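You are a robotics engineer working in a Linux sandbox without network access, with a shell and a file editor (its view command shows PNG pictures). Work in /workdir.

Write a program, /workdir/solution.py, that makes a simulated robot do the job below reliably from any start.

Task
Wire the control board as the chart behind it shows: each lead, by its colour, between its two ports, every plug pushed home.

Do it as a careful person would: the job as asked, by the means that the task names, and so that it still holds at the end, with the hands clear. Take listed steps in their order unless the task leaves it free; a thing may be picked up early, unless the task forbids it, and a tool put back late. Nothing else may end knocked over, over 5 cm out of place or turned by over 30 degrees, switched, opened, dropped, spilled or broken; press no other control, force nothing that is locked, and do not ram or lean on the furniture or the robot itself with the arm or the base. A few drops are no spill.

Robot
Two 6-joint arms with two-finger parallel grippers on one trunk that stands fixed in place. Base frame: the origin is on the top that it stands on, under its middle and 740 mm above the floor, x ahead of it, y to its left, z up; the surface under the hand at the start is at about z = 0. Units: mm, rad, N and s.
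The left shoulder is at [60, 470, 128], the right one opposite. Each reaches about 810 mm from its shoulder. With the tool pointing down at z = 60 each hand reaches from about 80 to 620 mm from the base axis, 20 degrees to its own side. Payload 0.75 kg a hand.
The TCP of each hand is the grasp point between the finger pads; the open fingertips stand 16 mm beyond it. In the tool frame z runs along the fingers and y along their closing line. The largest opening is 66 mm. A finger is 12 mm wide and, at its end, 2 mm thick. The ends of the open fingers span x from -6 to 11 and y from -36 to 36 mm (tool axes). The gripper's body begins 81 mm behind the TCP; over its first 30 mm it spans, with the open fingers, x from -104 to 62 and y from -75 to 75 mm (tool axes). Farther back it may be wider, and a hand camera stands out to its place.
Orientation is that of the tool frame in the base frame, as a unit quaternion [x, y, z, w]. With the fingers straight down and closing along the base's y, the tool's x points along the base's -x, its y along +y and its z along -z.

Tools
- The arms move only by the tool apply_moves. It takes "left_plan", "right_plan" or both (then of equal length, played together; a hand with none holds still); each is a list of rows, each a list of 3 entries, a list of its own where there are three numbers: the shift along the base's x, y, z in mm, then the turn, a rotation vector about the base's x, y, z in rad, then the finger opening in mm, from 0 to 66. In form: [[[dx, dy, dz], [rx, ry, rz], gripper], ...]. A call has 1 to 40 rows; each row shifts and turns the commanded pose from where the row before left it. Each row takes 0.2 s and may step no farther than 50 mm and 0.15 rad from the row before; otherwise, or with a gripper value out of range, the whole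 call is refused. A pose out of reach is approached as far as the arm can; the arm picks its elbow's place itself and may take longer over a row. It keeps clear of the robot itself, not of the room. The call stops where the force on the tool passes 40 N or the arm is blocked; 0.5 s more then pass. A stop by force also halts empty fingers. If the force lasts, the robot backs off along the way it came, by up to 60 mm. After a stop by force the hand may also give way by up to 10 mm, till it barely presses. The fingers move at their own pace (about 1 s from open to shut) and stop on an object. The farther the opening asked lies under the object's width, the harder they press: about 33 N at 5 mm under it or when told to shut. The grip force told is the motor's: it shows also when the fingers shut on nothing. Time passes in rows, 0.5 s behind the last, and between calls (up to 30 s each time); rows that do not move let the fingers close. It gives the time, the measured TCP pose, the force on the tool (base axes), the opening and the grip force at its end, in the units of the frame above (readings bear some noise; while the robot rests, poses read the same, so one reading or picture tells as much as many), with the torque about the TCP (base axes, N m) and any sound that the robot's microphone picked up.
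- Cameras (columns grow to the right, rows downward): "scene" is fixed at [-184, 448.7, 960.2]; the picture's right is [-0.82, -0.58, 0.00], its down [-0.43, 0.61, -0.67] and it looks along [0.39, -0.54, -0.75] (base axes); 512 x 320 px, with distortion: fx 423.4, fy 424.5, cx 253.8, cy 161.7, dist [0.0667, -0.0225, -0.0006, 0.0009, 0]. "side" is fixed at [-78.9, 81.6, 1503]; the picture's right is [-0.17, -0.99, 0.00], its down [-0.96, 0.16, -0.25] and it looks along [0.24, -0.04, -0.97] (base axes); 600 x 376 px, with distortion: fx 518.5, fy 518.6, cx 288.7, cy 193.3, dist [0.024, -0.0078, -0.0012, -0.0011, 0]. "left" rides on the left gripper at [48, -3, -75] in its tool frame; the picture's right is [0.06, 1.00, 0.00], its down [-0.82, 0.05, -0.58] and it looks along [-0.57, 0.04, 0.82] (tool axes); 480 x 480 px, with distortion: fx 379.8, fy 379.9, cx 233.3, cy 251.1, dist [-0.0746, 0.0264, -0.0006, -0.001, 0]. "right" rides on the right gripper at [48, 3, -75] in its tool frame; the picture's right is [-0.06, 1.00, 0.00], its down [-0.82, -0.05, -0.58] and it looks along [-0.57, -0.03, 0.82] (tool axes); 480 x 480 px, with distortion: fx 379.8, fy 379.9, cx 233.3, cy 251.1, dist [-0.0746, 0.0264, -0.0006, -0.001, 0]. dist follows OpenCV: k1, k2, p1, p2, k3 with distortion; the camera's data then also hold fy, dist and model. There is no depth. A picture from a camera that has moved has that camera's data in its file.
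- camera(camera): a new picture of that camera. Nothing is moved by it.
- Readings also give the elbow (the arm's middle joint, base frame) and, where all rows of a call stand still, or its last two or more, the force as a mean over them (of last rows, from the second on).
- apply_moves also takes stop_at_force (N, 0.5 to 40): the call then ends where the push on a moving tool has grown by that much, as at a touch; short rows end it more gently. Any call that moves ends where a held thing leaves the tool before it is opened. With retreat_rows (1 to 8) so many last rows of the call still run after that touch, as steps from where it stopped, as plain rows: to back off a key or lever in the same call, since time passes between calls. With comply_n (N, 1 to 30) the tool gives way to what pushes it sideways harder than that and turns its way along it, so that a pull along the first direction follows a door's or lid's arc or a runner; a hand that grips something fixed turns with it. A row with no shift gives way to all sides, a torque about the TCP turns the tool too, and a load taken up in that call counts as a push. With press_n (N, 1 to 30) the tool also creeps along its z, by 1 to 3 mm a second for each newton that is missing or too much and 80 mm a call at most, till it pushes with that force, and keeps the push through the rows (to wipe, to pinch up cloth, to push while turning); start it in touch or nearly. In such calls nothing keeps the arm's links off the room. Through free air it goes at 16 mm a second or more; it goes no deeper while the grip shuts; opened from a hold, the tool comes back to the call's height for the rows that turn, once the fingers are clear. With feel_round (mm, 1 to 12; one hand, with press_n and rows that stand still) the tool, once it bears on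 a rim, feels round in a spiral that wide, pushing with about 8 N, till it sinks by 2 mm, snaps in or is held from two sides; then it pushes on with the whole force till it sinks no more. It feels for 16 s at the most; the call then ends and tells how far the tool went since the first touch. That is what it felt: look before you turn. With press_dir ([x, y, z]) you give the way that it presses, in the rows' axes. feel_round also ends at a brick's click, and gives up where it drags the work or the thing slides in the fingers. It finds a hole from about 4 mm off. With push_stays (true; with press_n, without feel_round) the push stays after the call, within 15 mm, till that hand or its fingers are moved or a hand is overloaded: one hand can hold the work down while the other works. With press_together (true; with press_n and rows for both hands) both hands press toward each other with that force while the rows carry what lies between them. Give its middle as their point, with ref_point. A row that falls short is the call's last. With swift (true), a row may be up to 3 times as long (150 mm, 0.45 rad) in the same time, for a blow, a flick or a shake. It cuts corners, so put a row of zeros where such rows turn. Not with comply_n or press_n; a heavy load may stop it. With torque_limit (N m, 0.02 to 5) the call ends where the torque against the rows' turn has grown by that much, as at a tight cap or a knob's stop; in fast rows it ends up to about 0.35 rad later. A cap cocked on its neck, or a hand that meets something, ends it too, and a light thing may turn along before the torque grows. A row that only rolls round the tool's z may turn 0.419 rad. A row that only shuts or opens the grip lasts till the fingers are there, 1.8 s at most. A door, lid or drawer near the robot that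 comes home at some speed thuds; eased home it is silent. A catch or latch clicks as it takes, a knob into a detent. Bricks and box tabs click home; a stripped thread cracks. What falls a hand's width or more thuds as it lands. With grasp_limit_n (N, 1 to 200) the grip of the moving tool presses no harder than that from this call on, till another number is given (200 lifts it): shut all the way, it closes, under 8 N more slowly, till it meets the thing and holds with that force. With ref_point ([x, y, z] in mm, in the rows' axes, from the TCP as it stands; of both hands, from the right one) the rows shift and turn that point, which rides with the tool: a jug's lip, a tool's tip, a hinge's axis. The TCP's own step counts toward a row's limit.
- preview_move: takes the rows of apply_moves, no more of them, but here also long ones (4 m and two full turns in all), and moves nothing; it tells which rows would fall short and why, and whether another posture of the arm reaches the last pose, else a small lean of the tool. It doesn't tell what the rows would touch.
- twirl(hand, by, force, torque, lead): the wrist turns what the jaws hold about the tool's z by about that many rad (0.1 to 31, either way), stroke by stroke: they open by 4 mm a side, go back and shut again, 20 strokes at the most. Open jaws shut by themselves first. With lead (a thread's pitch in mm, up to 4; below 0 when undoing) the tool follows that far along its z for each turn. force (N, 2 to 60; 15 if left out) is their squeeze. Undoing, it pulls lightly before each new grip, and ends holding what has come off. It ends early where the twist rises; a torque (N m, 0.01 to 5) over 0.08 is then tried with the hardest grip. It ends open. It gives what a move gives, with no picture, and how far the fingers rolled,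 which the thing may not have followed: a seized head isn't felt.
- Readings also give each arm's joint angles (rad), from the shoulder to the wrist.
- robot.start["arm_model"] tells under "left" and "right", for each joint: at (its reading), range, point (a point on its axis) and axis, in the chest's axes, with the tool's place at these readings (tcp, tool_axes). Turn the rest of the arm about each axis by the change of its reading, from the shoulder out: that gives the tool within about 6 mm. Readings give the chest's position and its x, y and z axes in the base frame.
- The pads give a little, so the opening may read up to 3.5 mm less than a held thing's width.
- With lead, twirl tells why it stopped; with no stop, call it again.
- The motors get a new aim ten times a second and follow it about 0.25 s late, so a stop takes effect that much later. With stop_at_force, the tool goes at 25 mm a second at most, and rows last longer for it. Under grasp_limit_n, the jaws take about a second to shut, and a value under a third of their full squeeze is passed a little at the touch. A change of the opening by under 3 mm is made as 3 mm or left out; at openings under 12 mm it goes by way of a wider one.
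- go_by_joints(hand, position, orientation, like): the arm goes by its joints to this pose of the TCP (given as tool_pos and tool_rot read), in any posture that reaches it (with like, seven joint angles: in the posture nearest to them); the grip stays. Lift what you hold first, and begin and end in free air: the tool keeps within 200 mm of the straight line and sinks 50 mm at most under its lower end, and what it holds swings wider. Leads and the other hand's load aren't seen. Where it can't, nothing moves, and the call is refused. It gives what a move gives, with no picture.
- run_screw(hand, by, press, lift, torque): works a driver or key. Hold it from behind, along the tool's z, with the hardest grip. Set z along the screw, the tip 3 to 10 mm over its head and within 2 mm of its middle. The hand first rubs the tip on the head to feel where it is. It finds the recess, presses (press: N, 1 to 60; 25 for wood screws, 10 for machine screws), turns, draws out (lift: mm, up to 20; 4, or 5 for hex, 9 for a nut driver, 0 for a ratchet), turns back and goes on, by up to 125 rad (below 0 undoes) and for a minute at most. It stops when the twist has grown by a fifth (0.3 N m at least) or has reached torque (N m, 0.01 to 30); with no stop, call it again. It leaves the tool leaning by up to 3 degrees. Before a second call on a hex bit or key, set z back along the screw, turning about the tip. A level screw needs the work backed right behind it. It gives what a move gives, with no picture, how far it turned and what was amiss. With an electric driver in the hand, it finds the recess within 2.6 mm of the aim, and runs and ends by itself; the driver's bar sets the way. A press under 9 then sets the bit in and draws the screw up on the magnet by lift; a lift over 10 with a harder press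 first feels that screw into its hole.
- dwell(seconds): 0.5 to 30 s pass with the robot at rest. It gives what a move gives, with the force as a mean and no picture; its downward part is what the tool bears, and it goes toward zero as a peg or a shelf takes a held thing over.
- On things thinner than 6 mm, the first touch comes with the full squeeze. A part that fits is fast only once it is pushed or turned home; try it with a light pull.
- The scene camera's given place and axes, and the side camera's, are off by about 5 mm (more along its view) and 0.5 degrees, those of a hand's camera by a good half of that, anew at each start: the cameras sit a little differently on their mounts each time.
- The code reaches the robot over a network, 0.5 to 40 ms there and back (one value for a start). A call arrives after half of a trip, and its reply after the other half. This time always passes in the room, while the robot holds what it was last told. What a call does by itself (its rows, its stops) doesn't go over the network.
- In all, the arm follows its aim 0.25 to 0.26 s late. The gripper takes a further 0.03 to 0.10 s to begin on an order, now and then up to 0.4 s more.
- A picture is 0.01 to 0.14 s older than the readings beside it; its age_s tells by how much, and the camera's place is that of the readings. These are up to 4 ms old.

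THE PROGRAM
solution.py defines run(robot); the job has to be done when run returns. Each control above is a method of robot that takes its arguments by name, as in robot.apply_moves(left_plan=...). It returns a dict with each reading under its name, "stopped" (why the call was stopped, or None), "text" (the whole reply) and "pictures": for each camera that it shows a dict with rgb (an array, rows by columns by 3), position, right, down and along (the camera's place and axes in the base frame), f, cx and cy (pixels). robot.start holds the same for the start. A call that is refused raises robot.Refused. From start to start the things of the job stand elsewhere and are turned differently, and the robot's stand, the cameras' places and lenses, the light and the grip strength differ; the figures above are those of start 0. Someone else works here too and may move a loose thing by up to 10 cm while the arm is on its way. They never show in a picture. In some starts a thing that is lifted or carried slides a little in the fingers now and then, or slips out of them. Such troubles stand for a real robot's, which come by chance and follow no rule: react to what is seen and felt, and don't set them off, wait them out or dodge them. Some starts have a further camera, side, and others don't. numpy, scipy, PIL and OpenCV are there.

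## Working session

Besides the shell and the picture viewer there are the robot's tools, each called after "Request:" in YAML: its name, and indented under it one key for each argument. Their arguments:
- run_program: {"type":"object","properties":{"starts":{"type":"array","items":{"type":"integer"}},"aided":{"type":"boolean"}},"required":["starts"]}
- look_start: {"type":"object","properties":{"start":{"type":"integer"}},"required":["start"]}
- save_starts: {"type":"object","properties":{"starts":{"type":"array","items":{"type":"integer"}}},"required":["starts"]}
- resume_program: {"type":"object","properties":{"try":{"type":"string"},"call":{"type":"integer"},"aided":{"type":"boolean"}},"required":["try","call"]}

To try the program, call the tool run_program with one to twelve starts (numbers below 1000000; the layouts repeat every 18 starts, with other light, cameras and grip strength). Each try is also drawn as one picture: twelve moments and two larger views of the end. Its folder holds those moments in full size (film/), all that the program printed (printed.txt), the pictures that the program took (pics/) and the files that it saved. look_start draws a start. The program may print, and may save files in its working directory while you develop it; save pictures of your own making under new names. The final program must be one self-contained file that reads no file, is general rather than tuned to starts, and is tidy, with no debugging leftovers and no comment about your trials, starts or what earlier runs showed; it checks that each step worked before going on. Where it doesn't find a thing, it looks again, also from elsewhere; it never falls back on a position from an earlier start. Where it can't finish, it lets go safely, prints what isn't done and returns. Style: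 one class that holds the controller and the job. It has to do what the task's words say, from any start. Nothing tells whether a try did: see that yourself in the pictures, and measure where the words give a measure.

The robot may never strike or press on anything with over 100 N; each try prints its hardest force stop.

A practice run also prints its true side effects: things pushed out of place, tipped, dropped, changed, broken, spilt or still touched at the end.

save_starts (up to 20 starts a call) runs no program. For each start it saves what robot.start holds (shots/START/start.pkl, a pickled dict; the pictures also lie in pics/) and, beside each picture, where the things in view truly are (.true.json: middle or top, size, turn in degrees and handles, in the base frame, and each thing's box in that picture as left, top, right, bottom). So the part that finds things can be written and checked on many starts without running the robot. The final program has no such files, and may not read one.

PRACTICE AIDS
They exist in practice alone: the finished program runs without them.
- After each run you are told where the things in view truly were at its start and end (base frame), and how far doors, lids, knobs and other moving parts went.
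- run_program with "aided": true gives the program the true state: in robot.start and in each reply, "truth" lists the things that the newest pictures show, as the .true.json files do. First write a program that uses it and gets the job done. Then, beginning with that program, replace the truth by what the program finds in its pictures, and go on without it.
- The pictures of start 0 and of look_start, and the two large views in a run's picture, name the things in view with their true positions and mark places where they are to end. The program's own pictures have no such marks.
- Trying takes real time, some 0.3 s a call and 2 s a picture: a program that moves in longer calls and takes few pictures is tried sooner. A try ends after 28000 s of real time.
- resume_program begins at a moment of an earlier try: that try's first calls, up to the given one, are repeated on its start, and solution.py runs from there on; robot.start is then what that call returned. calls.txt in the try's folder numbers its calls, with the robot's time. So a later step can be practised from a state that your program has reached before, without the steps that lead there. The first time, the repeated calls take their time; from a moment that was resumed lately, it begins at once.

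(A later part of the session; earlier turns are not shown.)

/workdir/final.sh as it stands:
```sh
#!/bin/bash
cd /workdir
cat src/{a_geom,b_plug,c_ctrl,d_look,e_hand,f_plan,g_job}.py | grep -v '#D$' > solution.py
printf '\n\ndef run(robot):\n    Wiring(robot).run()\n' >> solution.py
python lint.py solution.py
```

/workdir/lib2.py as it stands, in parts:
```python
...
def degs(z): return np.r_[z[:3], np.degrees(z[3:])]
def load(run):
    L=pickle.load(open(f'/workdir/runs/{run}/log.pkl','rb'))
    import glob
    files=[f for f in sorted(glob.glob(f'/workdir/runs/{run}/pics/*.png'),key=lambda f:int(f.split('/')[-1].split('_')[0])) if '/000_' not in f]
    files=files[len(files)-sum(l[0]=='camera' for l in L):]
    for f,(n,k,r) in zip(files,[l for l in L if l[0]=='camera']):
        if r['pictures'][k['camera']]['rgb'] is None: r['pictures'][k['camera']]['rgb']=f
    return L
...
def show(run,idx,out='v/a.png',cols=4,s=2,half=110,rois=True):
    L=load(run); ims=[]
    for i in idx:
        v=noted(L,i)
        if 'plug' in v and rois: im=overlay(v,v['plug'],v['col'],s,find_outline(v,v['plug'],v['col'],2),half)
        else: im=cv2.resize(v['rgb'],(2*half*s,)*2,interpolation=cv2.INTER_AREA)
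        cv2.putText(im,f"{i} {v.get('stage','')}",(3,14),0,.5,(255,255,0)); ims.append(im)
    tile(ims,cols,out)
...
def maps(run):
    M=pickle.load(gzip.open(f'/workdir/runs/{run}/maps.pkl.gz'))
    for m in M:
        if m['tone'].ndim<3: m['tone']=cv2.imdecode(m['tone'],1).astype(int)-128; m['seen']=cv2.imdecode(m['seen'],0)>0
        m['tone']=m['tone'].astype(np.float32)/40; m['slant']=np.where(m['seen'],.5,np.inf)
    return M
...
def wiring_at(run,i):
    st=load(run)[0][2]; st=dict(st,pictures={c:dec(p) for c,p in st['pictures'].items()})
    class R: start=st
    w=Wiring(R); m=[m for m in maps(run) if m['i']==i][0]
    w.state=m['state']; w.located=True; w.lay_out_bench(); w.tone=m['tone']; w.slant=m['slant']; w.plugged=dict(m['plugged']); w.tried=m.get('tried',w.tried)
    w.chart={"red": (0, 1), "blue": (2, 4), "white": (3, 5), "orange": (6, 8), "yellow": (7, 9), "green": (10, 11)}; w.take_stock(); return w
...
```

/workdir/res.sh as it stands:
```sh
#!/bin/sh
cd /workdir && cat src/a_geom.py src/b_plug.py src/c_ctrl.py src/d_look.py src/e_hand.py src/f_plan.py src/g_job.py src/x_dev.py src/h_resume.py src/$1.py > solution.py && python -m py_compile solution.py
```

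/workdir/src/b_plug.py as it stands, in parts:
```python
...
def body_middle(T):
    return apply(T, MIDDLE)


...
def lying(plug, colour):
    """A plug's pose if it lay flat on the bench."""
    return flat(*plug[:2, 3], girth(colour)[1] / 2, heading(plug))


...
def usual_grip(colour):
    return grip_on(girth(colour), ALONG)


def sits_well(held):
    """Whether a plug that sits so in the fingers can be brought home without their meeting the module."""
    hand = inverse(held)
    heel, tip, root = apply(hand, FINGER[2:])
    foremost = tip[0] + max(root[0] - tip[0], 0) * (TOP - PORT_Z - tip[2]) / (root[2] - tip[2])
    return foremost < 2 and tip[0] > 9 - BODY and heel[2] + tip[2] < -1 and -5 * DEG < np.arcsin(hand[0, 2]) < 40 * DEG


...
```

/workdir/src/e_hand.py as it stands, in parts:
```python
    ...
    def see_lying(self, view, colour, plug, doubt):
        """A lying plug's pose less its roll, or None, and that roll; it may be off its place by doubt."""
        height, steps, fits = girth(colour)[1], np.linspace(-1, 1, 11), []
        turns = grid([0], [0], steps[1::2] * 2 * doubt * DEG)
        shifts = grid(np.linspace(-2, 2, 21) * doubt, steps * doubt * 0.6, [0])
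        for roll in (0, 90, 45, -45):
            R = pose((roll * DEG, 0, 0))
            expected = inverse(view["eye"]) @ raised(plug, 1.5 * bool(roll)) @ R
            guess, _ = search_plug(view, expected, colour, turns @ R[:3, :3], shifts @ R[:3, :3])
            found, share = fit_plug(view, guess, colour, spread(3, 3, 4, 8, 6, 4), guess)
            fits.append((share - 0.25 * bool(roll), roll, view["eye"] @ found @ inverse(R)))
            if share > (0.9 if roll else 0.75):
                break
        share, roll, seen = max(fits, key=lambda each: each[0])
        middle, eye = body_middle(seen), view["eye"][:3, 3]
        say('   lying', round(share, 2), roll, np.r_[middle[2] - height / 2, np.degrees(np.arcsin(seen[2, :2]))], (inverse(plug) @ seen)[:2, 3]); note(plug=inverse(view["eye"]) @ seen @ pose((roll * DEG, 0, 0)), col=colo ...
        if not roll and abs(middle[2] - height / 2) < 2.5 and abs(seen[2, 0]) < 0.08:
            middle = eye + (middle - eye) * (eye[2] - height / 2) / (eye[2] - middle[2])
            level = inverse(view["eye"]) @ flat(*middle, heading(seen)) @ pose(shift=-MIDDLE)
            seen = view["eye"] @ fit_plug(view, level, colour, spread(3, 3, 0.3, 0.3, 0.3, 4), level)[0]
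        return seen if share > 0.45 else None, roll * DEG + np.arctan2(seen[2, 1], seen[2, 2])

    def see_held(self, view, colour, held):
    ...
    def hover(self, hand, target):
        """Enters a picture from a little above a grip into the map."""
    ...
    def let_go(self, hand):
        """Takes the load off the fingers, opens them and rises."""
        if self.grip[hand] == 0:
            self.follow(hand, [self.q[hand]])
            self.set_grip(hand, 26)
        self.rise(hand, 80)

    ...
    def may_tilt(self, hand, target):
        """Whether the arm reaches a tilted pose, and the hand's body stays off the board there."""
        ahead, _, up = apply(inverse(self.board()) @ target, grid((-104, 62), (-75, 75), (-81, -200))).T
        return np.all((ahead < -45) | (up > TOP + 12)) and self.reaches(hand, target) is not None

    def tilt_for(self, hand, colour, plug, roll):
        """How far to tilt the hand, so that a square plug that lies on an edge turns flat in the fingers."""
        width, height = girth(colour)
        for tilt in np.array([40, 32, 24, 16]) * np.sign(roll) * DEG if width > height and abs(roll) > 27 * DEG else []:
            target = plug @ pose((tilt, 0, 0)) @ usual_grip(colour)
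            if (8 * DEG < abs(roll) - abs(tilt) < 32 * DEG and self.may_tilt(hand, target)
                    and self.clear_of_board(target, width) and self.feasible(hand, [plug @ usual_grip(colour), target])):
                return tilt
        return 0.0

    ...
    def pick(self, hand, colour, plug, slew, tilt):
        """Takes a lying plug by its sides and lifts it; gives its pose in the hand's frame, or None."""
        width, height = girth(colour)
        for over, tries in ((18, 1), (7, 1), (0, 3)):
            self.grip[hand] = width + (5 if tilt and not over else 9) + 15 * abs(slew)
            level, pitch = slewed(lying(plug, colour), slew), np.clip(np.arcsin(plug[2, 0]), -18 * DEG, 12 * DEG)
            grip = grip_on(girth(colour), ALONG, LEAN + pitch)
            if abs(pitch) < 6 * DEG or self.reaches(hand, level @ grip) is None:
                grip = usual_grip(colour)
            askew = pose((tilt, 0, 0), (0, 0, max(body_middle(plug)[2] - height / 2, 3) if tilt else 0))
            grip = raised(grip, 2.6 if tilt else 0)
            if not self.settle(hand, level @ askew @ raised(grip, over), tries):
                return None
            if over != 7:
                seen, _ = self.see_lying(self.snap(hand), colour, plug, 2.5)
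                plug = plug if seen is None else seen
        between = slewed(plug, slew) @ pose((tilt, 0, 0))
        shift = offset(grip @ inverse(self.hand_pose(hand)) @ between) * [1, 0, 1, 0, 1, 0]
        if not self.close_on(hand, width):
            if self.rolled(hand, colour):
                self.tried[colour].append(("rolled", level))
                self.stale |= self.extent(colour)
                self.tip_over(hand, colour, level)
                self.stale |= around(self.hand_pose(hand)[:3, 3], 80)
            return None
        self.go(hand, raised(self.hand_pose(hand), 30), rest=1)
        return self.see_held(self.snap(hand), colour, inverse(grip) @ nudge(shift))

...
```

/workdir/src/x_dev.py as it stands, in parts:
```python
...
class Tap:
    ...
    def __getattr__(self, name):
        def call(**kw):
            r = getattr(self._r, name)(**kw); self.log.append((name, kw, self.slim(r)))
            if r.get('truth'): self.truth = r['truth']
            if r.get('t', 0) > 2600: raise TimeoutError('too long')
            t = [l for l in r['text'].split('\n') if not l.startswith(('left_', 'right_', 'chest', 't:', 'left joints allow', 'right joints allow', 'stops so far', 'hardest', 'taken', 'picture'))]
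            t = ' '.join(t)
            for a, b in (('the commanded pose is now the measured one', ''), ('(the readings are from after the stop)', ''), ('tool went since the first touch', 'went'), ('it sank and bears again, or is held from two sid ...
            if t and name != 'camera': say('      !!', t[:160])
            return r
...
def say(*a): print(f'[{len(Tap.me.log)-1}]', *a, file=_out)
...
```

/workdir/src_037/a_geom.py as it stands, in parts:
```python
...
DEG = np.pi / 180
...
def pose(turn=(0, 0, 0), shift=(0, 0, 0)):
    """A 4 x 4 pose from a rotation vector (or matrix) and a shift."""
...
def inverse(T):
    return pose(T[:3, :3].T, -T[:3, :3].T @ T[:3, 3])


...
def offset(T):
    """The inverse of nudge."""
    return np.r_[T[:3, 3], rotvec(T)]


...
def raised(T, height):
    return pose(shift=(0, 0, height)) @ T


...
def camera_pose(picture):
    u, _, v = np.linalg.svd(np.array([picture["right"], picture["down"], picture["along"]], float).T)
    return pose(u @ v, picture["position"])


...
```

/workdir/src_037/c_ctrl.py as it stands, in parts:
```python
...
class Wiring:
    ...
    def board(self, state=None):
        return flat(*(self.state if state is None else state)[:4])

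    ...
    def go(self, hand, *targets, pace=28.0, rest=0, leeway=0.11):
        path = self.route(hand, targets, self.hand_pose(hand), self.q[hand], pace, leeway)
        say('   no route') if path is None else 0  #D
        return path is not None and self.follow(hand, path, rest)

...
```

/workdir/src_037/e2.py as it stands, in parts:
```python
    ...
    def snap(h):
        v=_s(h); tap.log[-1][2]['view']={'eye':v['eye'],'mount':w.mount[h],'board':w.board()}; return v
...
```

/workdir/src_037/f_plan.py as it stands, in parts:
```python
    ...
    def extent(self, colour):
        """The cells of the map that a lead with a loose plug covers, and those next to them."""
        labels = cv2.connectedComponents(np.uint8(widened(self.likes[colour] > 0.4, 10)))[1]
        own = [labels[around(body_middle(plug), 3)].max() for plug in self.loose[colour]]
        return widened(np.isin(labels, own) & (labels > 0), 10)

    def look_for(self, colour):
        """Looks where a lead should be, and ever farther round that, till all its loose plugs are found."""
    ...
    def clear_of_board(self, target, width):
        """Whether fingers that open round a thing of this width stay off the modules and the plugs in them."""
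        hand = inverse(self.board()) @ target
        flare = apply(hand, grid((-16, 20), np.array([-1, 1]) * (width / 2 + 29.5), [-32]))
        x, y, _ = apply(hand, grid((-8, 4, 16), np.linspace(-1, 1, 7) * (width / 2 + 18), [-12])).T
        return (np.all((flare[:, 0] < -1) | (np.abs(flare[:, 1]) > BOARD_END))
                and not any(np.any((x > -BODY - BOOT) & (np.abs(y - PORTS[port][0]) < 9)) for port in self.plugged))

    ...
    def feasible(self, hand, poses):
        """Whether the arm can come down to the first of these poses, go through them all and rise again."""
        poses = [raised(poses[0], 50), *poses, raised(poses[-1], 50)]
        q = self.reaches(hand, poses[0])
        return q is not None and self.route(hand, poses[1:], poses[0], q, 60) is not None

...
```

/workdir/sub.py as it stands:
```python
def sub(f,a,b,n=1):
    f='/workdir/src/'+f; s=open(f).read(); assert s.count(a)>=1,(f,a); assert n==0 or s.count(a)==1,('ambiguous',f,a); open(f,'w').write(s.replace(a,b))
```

```bash
cd /workdir; cut -c1-130 runs/040_start5445/out.txt | grep -v -E 'crept|push' | sed 's/  */ /g'; python - <<'E'
from lib2 import *
L=load('040_start5445'); idx=[i for i,l in enumerate(L) if l[0]=='camera' and 'plug' in l[2].get('note',{})]
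show('040_start5445',idx[:8],cols=4,s=2,half=100)
E
```

```text
[2] LEAD green [array([-170.1, -106.3, 96.3])] t 483.1
[2] WIRE 53 right 10 0 [-170.1 -106.3 -0. -282. ]
[4] lying 0.75 45 [ 2.8 -2.5 5.4] [-4.6 -1.9]
[4] tilt 50 40
[6] lying 0.75 45 [ 1.8 -3.4 6.4] [1. 3.6]
[11] lying 0.77 45 [ 2.6 -3.3 5.3] [-0.1 -0.5]
[12] gripped 15.0
[14] held 0.96 [-0.3 -0.2 -0.4 -0.2 -1. -0.8]
[17] held 1.0 [ 0.1 0.1 -0.2 -0. -0.2 0.5]
[20] marks 5
[26] !! heard: snap
[32] plugged 10 0.89 [ 0.3 0. -0.1 -0.2 1.5 -0.5]
[32] * plugged {3: 'white', 5: 'white', 11: 'green', 10: 'green'} {11, 10, 3, 5}
[32] END
```

View /workdir/v/a.png

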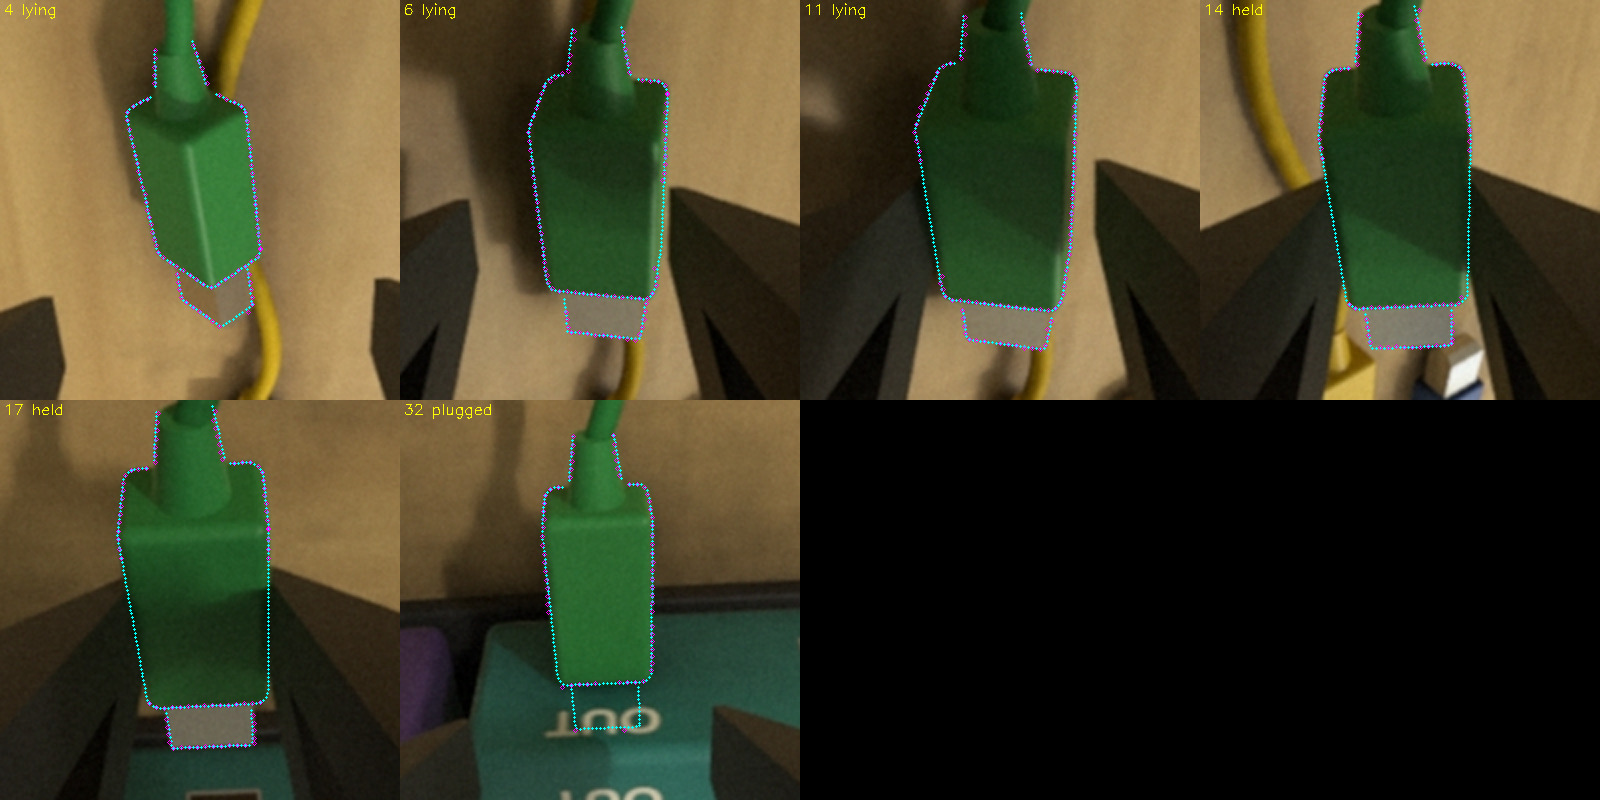

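```bash
cd /workdir && cat > ed2.py <<'E'
from sub import sub
sub('e_hand.py', '''                seen, _ = self.see_lying(self.snap(hand), colour, plug, 2.5)
''', '''                seen, _ = self.see_lying(self.snap(hand), colour, plug, 5 if tilt and over else 2.5)
''')
sub('e_hand.py', '''            target = plug @ pose((tilt, 0, 0)) @ usual_grip(colour)
            if (8 * DEG < abs(roll) - abs(tilt) < 32 * DEG and self.may_tilt(hand, target)
                    and self.clear_of_board(target, width) and self.feasible(hand, [plug @ usual_grip(colour), target])):
''', '''            level, target = (plug @ pose((angle, 0, 0)) @ usual_grip(colour) for angle in (0, tilt))
            if (8 * DEG < abs(roll) - abs(tilt) < 32 * DEG and self.may_tilt(hand, target)
                    and self.clear_of_board(target, width) and self.feasible(hand, [level, target])):
''')
E
python ed2.py; cat > src/e22.py <<'E'
SOURCES = [('038_start5445', 256)]
def experiment(w, name):
    hand, colour = 'right', 'green'
    for delta in (22, 27, 31, 35, 27, 31):
        w.stale |= w.extent(colour); w.look_for(colour); plug = w.loose[colour][0]
        view = w.hover(hand, plug @ usual_grip(colour))
        if view is None: say('* no hover'); return
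        seen, roll = w.see_lying(view, colour, plug, 5)
        if seen is None or abs(roll) < 35 * DEG or abs(roll) > 75 * DEG: say('* roll', round(roll / DEG)); return
        tilt = roll - np.sign(roll) * delta * DEG
        say('* roll', round(roll / DEG), 'delta', delta, 'would', round(w.tilt_for(hand, colour, lying(seen, colour), roll) / DEG))
        w.tip_over = lambda *a: None
        held = w.pick(hand, colour, seen, 0, tilt)
        say('* held', held is not None and sits_well(held))
        if held is not None:
            w.go(hand, raised(lying(seen, colour), 4) @ pose((roll, 0, 0)) @ inverse(held), pace=10)
        w.let_go(hand)
E
./res.sh e22
```

```text
(no output)
```

Request:
resume_program:
  try: "038_start5445"
  call: 256

```text
start 5445: the program ran to its end; ended at 538 s after 38 calls; force stops 0; side effects: none; picture: runs/041_start5445/film.png
truly, at the start (base frame, mm): red lead middle [250.0, 166.0, 3.0]; red plug middle [239.0, 296.0, 6.0], turned 5.0 degrees; red plug middle [261.0, 36.0, 6.0], turned -175.0 degrees; blue lead middle [153.0, 130.0, 3.0]; blue plug middle [161.0, 262.0, 7.0], turned -3.0 degrees; blue plug middle [145.0, -2.0, 7.0], turned 177.0 degrees; white lead middle [335.0, 182.0, 3.0]; white plug middle [334.0, 312.0, 6.0], turned 1.0 degrees; white plug middle [337.0, 51.0, 6.0], turned -179.0 degrees; orange lead middle [293.0, -190.0, 3.0]; orange plug middle [305.0, -61.0, 6.0], turned -2.0 degrees; orange plug middle [286.0, -319.0, 6.0], turned -179.0 degrees; yellow lead middle [185.0, -165.0, 3.0]; yellow plug middle [185.0, -33.0, 7.0], turned 0.0 degrees; yellow plug middle [185.0, -297.0, 7.0], turned 180.0 degrees; green lead middle [296.0, -217.0, 5.0]
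truly, at the end (base frame, mm): red lead middle [247.0, 164.0, 3.0]; red plug middle [239.0, 295.0, 6.0], turned 4.0 degrees; red plug middle [249.0, 33.0, 6.0], turned 178.0 degrees; blue lead middle [153.0, 130.0, 3.0]; blue plug middle [161.0, 262.0, 7.0], turned -3.0 degrees; blue plug middle [145.0, -2.0, 7.0], turned 177.0 degrees; white lead middle [285.0, 76.0, 17.0]; white plug middle [356.0, 132.0, 24.0], turned -90.0 degrees; white plug middle [355.0, 31.0, 24.0], turned -90.0 degrees; orange lead middle [293.0, -190.0, 3.0]; orange plug middle [305.0, -60.0, 6.0], turned -2.0 degrees; orange plug middle [285.0, -319.0, 6.0], turned -179.0 degrees; yellow lead middle [184.0, -165.0, 3.0]; yellow plug middle [185.0, -32.0, 7.0], turned -1.0 degrees; yellow plug middle [185.0, -297.0, 7.0], turned -180.0 degrees; green lead middle [262.0, -219.0, 11.0]
```

```bash
cd /workdir; cut -c1-130 runs/041_start5445/out.txt | grep -v -E 'crept|push' | sed 's/  */ /g'
```

```text
[4] lying 0.75 45 [ 2. -2.6 5.4] [0.5 4.4]
[4] * roll 50 delta 22 would 40
[6] lying 0.89 45 [ 3.1 -4.3 7. ] [-0. 1.9]
[11] lying 0.88 45 [ 2.3 -2.1 -1.5] [1. 0.8]
[12] gripped 15.0
[14] held 1.02 [ 0.2 -0.2 -0.3 -1.5 -1.3 0. ]
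[14] * held True
[22] lying 0.75 45 [ 2.3 -1.5 -8.2] [-0.8 5.1]
[22] * roll 37 delta 27 would 24
[24] lying 0.75 45 [ 2.3 -1.7 -8.9] [0.3 0.4]
[27] lying 0.73 45 [ 2.4 0.7 -20.2] [0.1 0.7]
[28] gripped 15.0
[30] held 0.98 [ 0.2 -0.2 1.2 -1.2 -3.4 -0.6]
[30] * held True
[38] lying 1.0 0 [ 1.7 -0. 24.9] [0.6 4.5]
[38] * roll 0
[38] END
```

```bash
cd /workdir && cat > ed3.py <<'E'
from sub import sub
sub('e_hand.py', '''        middle, eye = body_middle(seen), view["eye"][:3, 3]
''', '''        middle, eye, rest = body_middle(seen), view["eye"][:3, 3], np.arctan2(seen[2, 1], seen[2, 2])
''')
sub('e_hand.py', '''roll * DEG + np.arctan2(seen[2, 1], seen[2, 2])
''', '''roll * DEG + rest
''')
E
python ed3.py; sed -n '/def wiring_at/,$p' lib2.py; cat > t_roll3.py <<'E'
from lib2 import *
import json, glob, os
M=maps('038_start3609'); w=wiring_at('038_start3609',M[-1]['i'])
w=w[0] if isinstance(w,tuple) else w
w.plugged={p:c for p,c in w.plugged.items() if c!='green'}
for i,roll in ((355,46),(373,49),(395,42),(473,62),(865,43),(884,52),(900,58),(933,55),(950,56),(966,56),(1020,63),(1056,51),(1077,60),(1138,53),(1154,62),(1174,63),(1208,64),(1226,58),(1242,62),(1299,66),(1402,32),(1424,33),(1460,44),(1593,63)):
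    j=json.load(open(f'runs/037_start3609/pics/{i}_right.json'))
    P=lying(camera_pose(j)@inverse(w.mount['right'])@inverse(usual_grip('green')),'green')
    print(i,roll,np.round(degs(offset(inverse(w.board())@P))[[0,1,5]]),round(w.tilt_for('right','green',P,roll*DEG)/DEG), [int(w.may_tilt('right',P@pose((t*DEG,0,0))@usual_grip('green'))) for t in (40,32,24,16)])
E
python t_roll3.py
```

```text
def wiring_at(run,i):
    st=load(run)[0][2]; st=dict(st,pictures={c:dec(p) for c,p in st['pictures'].items()})
    class R: start=st
    w=Wiring(R); m=[m for m in maps(run) if m['i']==i][0]
    w.state=m['state']; w.located=True; w.lay_out_bench(); w.tone=m['tone']; w.slant=m['slant']; w.plugged=dict(m['plugged']); w.tried=m.get('tried',w.tried)
    w.chart={"red": (0, 1), "blue": (2, 4), "white": (3, 5), "orange": (6, 8), "yellow": (7, 9), "green": (10, 11)}; w.take_stock(); return w
def ov(run,idx,s=2,half=100,plain=False):
    L=load(run); ims=[]
    for i in idx:
        while L[i][0]!='camera': i-=1
        v=noted(L,i)
        if 'plug' in v and not plain: im=overlay(v,v['plug'],v['col'],s,find_outline(v,v['plug'],v['col'],2),half)
        else: im=cv2.resize(v['rgb'],(2*half*s,)*2,interpolation=cv2.INTER_AREA)
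        cv2.putText(im,f"{run[4:]} {i} {v.get('stage','')}",(3,14),0,.5,(255,255,0)); ims.append(im)
    return ims
355 46 [-100. -125.   58.] 32 [0, 1, 1, 1]
373 49 [-195. -192.   64.] 40 [1, 1, 1, 1]
395 42 [-197. -187.   65.] 32 [1, 1, 1, 1]
473 62 [-109.  -38.   63.] 32 [0, 1, 1, 1]
865 43 [ -55. -219.    8.] 0 [0, 0, 0, 0]
884 52 [-177. -262.  -23.] 0 [0, 0, 0, 0]
900 58 [-181. -269.  -18.] 0 [0, 0, 0, 0]
933 55 [-101. -278.   -0.] 0 [0, 0, 0, 0]
950 56 [ -36. -325.   35.] 32 [0, 1, 1, 1]
966 56 [ -86. -335.    9.] 0 [0, 1, 1, 0]
1020 63 [ -82. -328.   18.] 0 [0, 1, 1, 1]
1056 51 [ -69. -353.    7.] 32 [0, 1, 1, 0]
1077 60 [ -65. -344.   15.] 32 [0, 1, 1, 1]
1138 53 [ -59. -314.   36.] 32 [0, 1, 1, 1]
1154 62 [ -60. -346.   41.] 32 [0, 1, 1, 1]
1174 63 [ -58. -337.   53.] 0 [0, 0, 0, 0]
1208 64 [ -60. -334.   56.] 0 [0, 0, 0, 0]
1226 58 [ -59. -320.   39.] 32 [0, 1, 1, 1]
1242 62 [ -51. -351.   44.] 32 [0, 1, 1, 1]
1299 66 [ -92. -342.   50.] 0 [0, 1, 1, 1]
1402 32 [-188. -268.  125.] 16 [1, 1, 1, 1]
1424 33 [-192. -264.  126.] 24 [1, 1, 1, 1]
1460 44 [ -70. -288.   39.] 32 [0, 1, 1, 1]
1593 63 [ -95. -235.   91.] 0 [0, 0, 0, 0]
```

```bash
cd /workdir && ./final.sh && diff final_037.py solution.py; ./build.sh; sed -i 's/> 2600: raise/> 2100: raise/' src/x_dev.py; ./build.sh
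```

```text
1980 lines; longest 120 ; over 120: 0
1242c1242
<         """A lying plug's pose from a close picture, less any roll, or None; it may be off its place by doubt."""
---
>         """A lying plug's pose less its roll, or None, and that roll; it may be off its place by doubt."""
1252c1252
<             if share > 0.75:
---
>             if share > (0.9 if roll else 0.75):
1255c1255
<         middle, eye = body_middle(seen), view["eye"][:3, 3]
---
>         middle, eye, rest = body_middle(seen), view["eye"][:3, 3], np.arctan2(seen[2, 1], seen[2, 2])
1260c1260
<         return seen if share > 0.45 else None
---
>         return seen if share > 0.45 else None, roll * DEG + rest
1347a1348,1362
>     def may_tilt(self, hand, target):
>         """Whether the arm reaches a tilted pose, and the hand's body stays off the board there."""
>         ahead, _, up = apply(inverse(self.board()) @ target, grid((-104, 62), (-75, 75), (-81, -200))).T
>         return np.all((ahead < -45) | (up > TOP + 12)) and self.reaches(hand, target) is not None
> 
>     def tilt_for(self, hand, colour, plug, roll):
>         """How far to tilt the hand, so that a square plug that lies on an edge turns flat in the fingers."""
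>         width, height = girth(colour)
>         for tilt in np.array([40, 32, 24, 16]) * np.sign(roll) * DEG if width > height and abs(roll) > 27 * DEG else []:
>             level, target = (plug @ pose((angle, 0, 0)) @ usual_grip(colour) for angle in (0, tilt))
>             if (8 * DEG < abs(roll) - abs(tilt) < 32 * DEG and self.may_tilt(hand, target)
>                     and self.clear_of_board(target, width) and self.feasible(hand, [level, target])):
>                 return tilt
>         return 0.0
> 
1359,1361c1374,1375
<             ahead, _, up = apply(inverse(self.board()) @ end, grid((-104, 62), (-75, 75), (-81, -200))).T
<             if (np.all((ahead < -45) | (up > TOP + 12)) and self.may_lie(place) and apart(place, other) < tether
<                     and self.reaches(hand, end) is not None and self.feasible(hand, path)):
---
>             if (self.may_lie(place) and apart(place, other) < tether and self.may_tilt(hand, end)
>                     and self.feasible(hand, path)):
1367c1381
<     def pick(self, hand, colour, plug, slew):
---
>     def pick(self, hand, colour, plug, slew, tilt):
1369,1370c1383
<         width = girth(colour)[0]
<         self.grip[hand] = width + 9 + 15 * abs(slew)
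---
>         width, height = girth(colour)
1371a1385
>             self.grip[hand] = width + (5 if tilt and not over else 9) + 15 * abs(slew)
1376c1390,1392
<             if not self.settle(hand, raised(level @ grip, over), tries):
---
>             askew = pose((tilt, 0, 0), (0, 0, max(body_middle(plug)[2] - height / 2, 3) if tilt else 0))
>             grip = raised(grip, 2.6 if tilt else 0)
>             if not self.settle(hand, level @ askew @ raised(grip, over), tries):
1379c1395
<                 seen = self.see_lying(self.snap(hand), colour, plug, 2.5)
---
>                 seen, _ = self.see_lying(self.snap(hand), colour, plug, 5 if tilt and over else 2.5)
1381c1397,1398
<         shift = offset(grip @ inverse(self.hand_pose(hand)) @ slewed(plug, slew)) * [1, 0, 1, 0, 1, 0]
---
>         between = slewed(plug, slew) @ pose((tilt, 0, 0))
>         shift = offset(grip @ inverse(self.hand_pose(hand)) @ between) * [1, 0, 1, 0, 1, 0]
1813c1830
<         seen = self.see_lying(view, colour, plug, 5)
---
>         seen, roll = self.see_lying(view, colour, plug, 5)
1816c1833,1834
<         held = self.pick(hand, colour, seen, slew)
---
>         tilt = self.tilt_for(hand, colour, slewed(lying(seen, colour), slew), roll)
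>         held = self.pick(hand, colour, seen, slew, tilt)
```

```bash
cd /workdir && cat runs/03[0-8]_start*/out.txt | python -c "
import sys,re,numpy as np
R=[];prev=''
for l in sys.stdin:
    m=re.search(r'lying ([0-9.]+) (-?\d+) \[ *(\S+) +(\S+) +([-0-9.]+) *\]',l)
    if m and 'WIRE' in prev: R.append([float(x) for x in m.groups()])
    if '!!' not in l: prev=l
R=np.array(R); print(len(R)); F=R[R[:,1]==0]; print(np.percentile(abs(F[:,4]),[50,90,99,100])); print(R[(abs(R[:,4])>17)|(R[:,1]!=0)])
"
```

```text
422
[ 0.5   1.6   7.82 19.3 ]
[[  0.75  45.     2.9   -1.4    2.6 ]
 [  0.73  90.     0.8    0.9   -0.9 ]
 [  0.75  90.     1.2   -4.8    0.6 ]
 [  0.71  90.     0.    -0.9    0.3 ]
 [  0.8    0.     4.6   -2.6  -19.3 ]
 [  0.75  90.     1.    -1.7   -0.2 ]
 [  0.75  90.    -0.7    0.6   -1.5 ]
 [  0.75  45.     1.9   -2.4    5.7 ]
 [  0.75  90.    -0.2    1.8   -0.8 ]
 [  0.75  45.     3.5   -1.3    2.3 ]
 [  0.75  90.    -0.5    2.8   -0.3 ]
 [  0.75  45.     2.8   -0.8   -3.8 ]]
```

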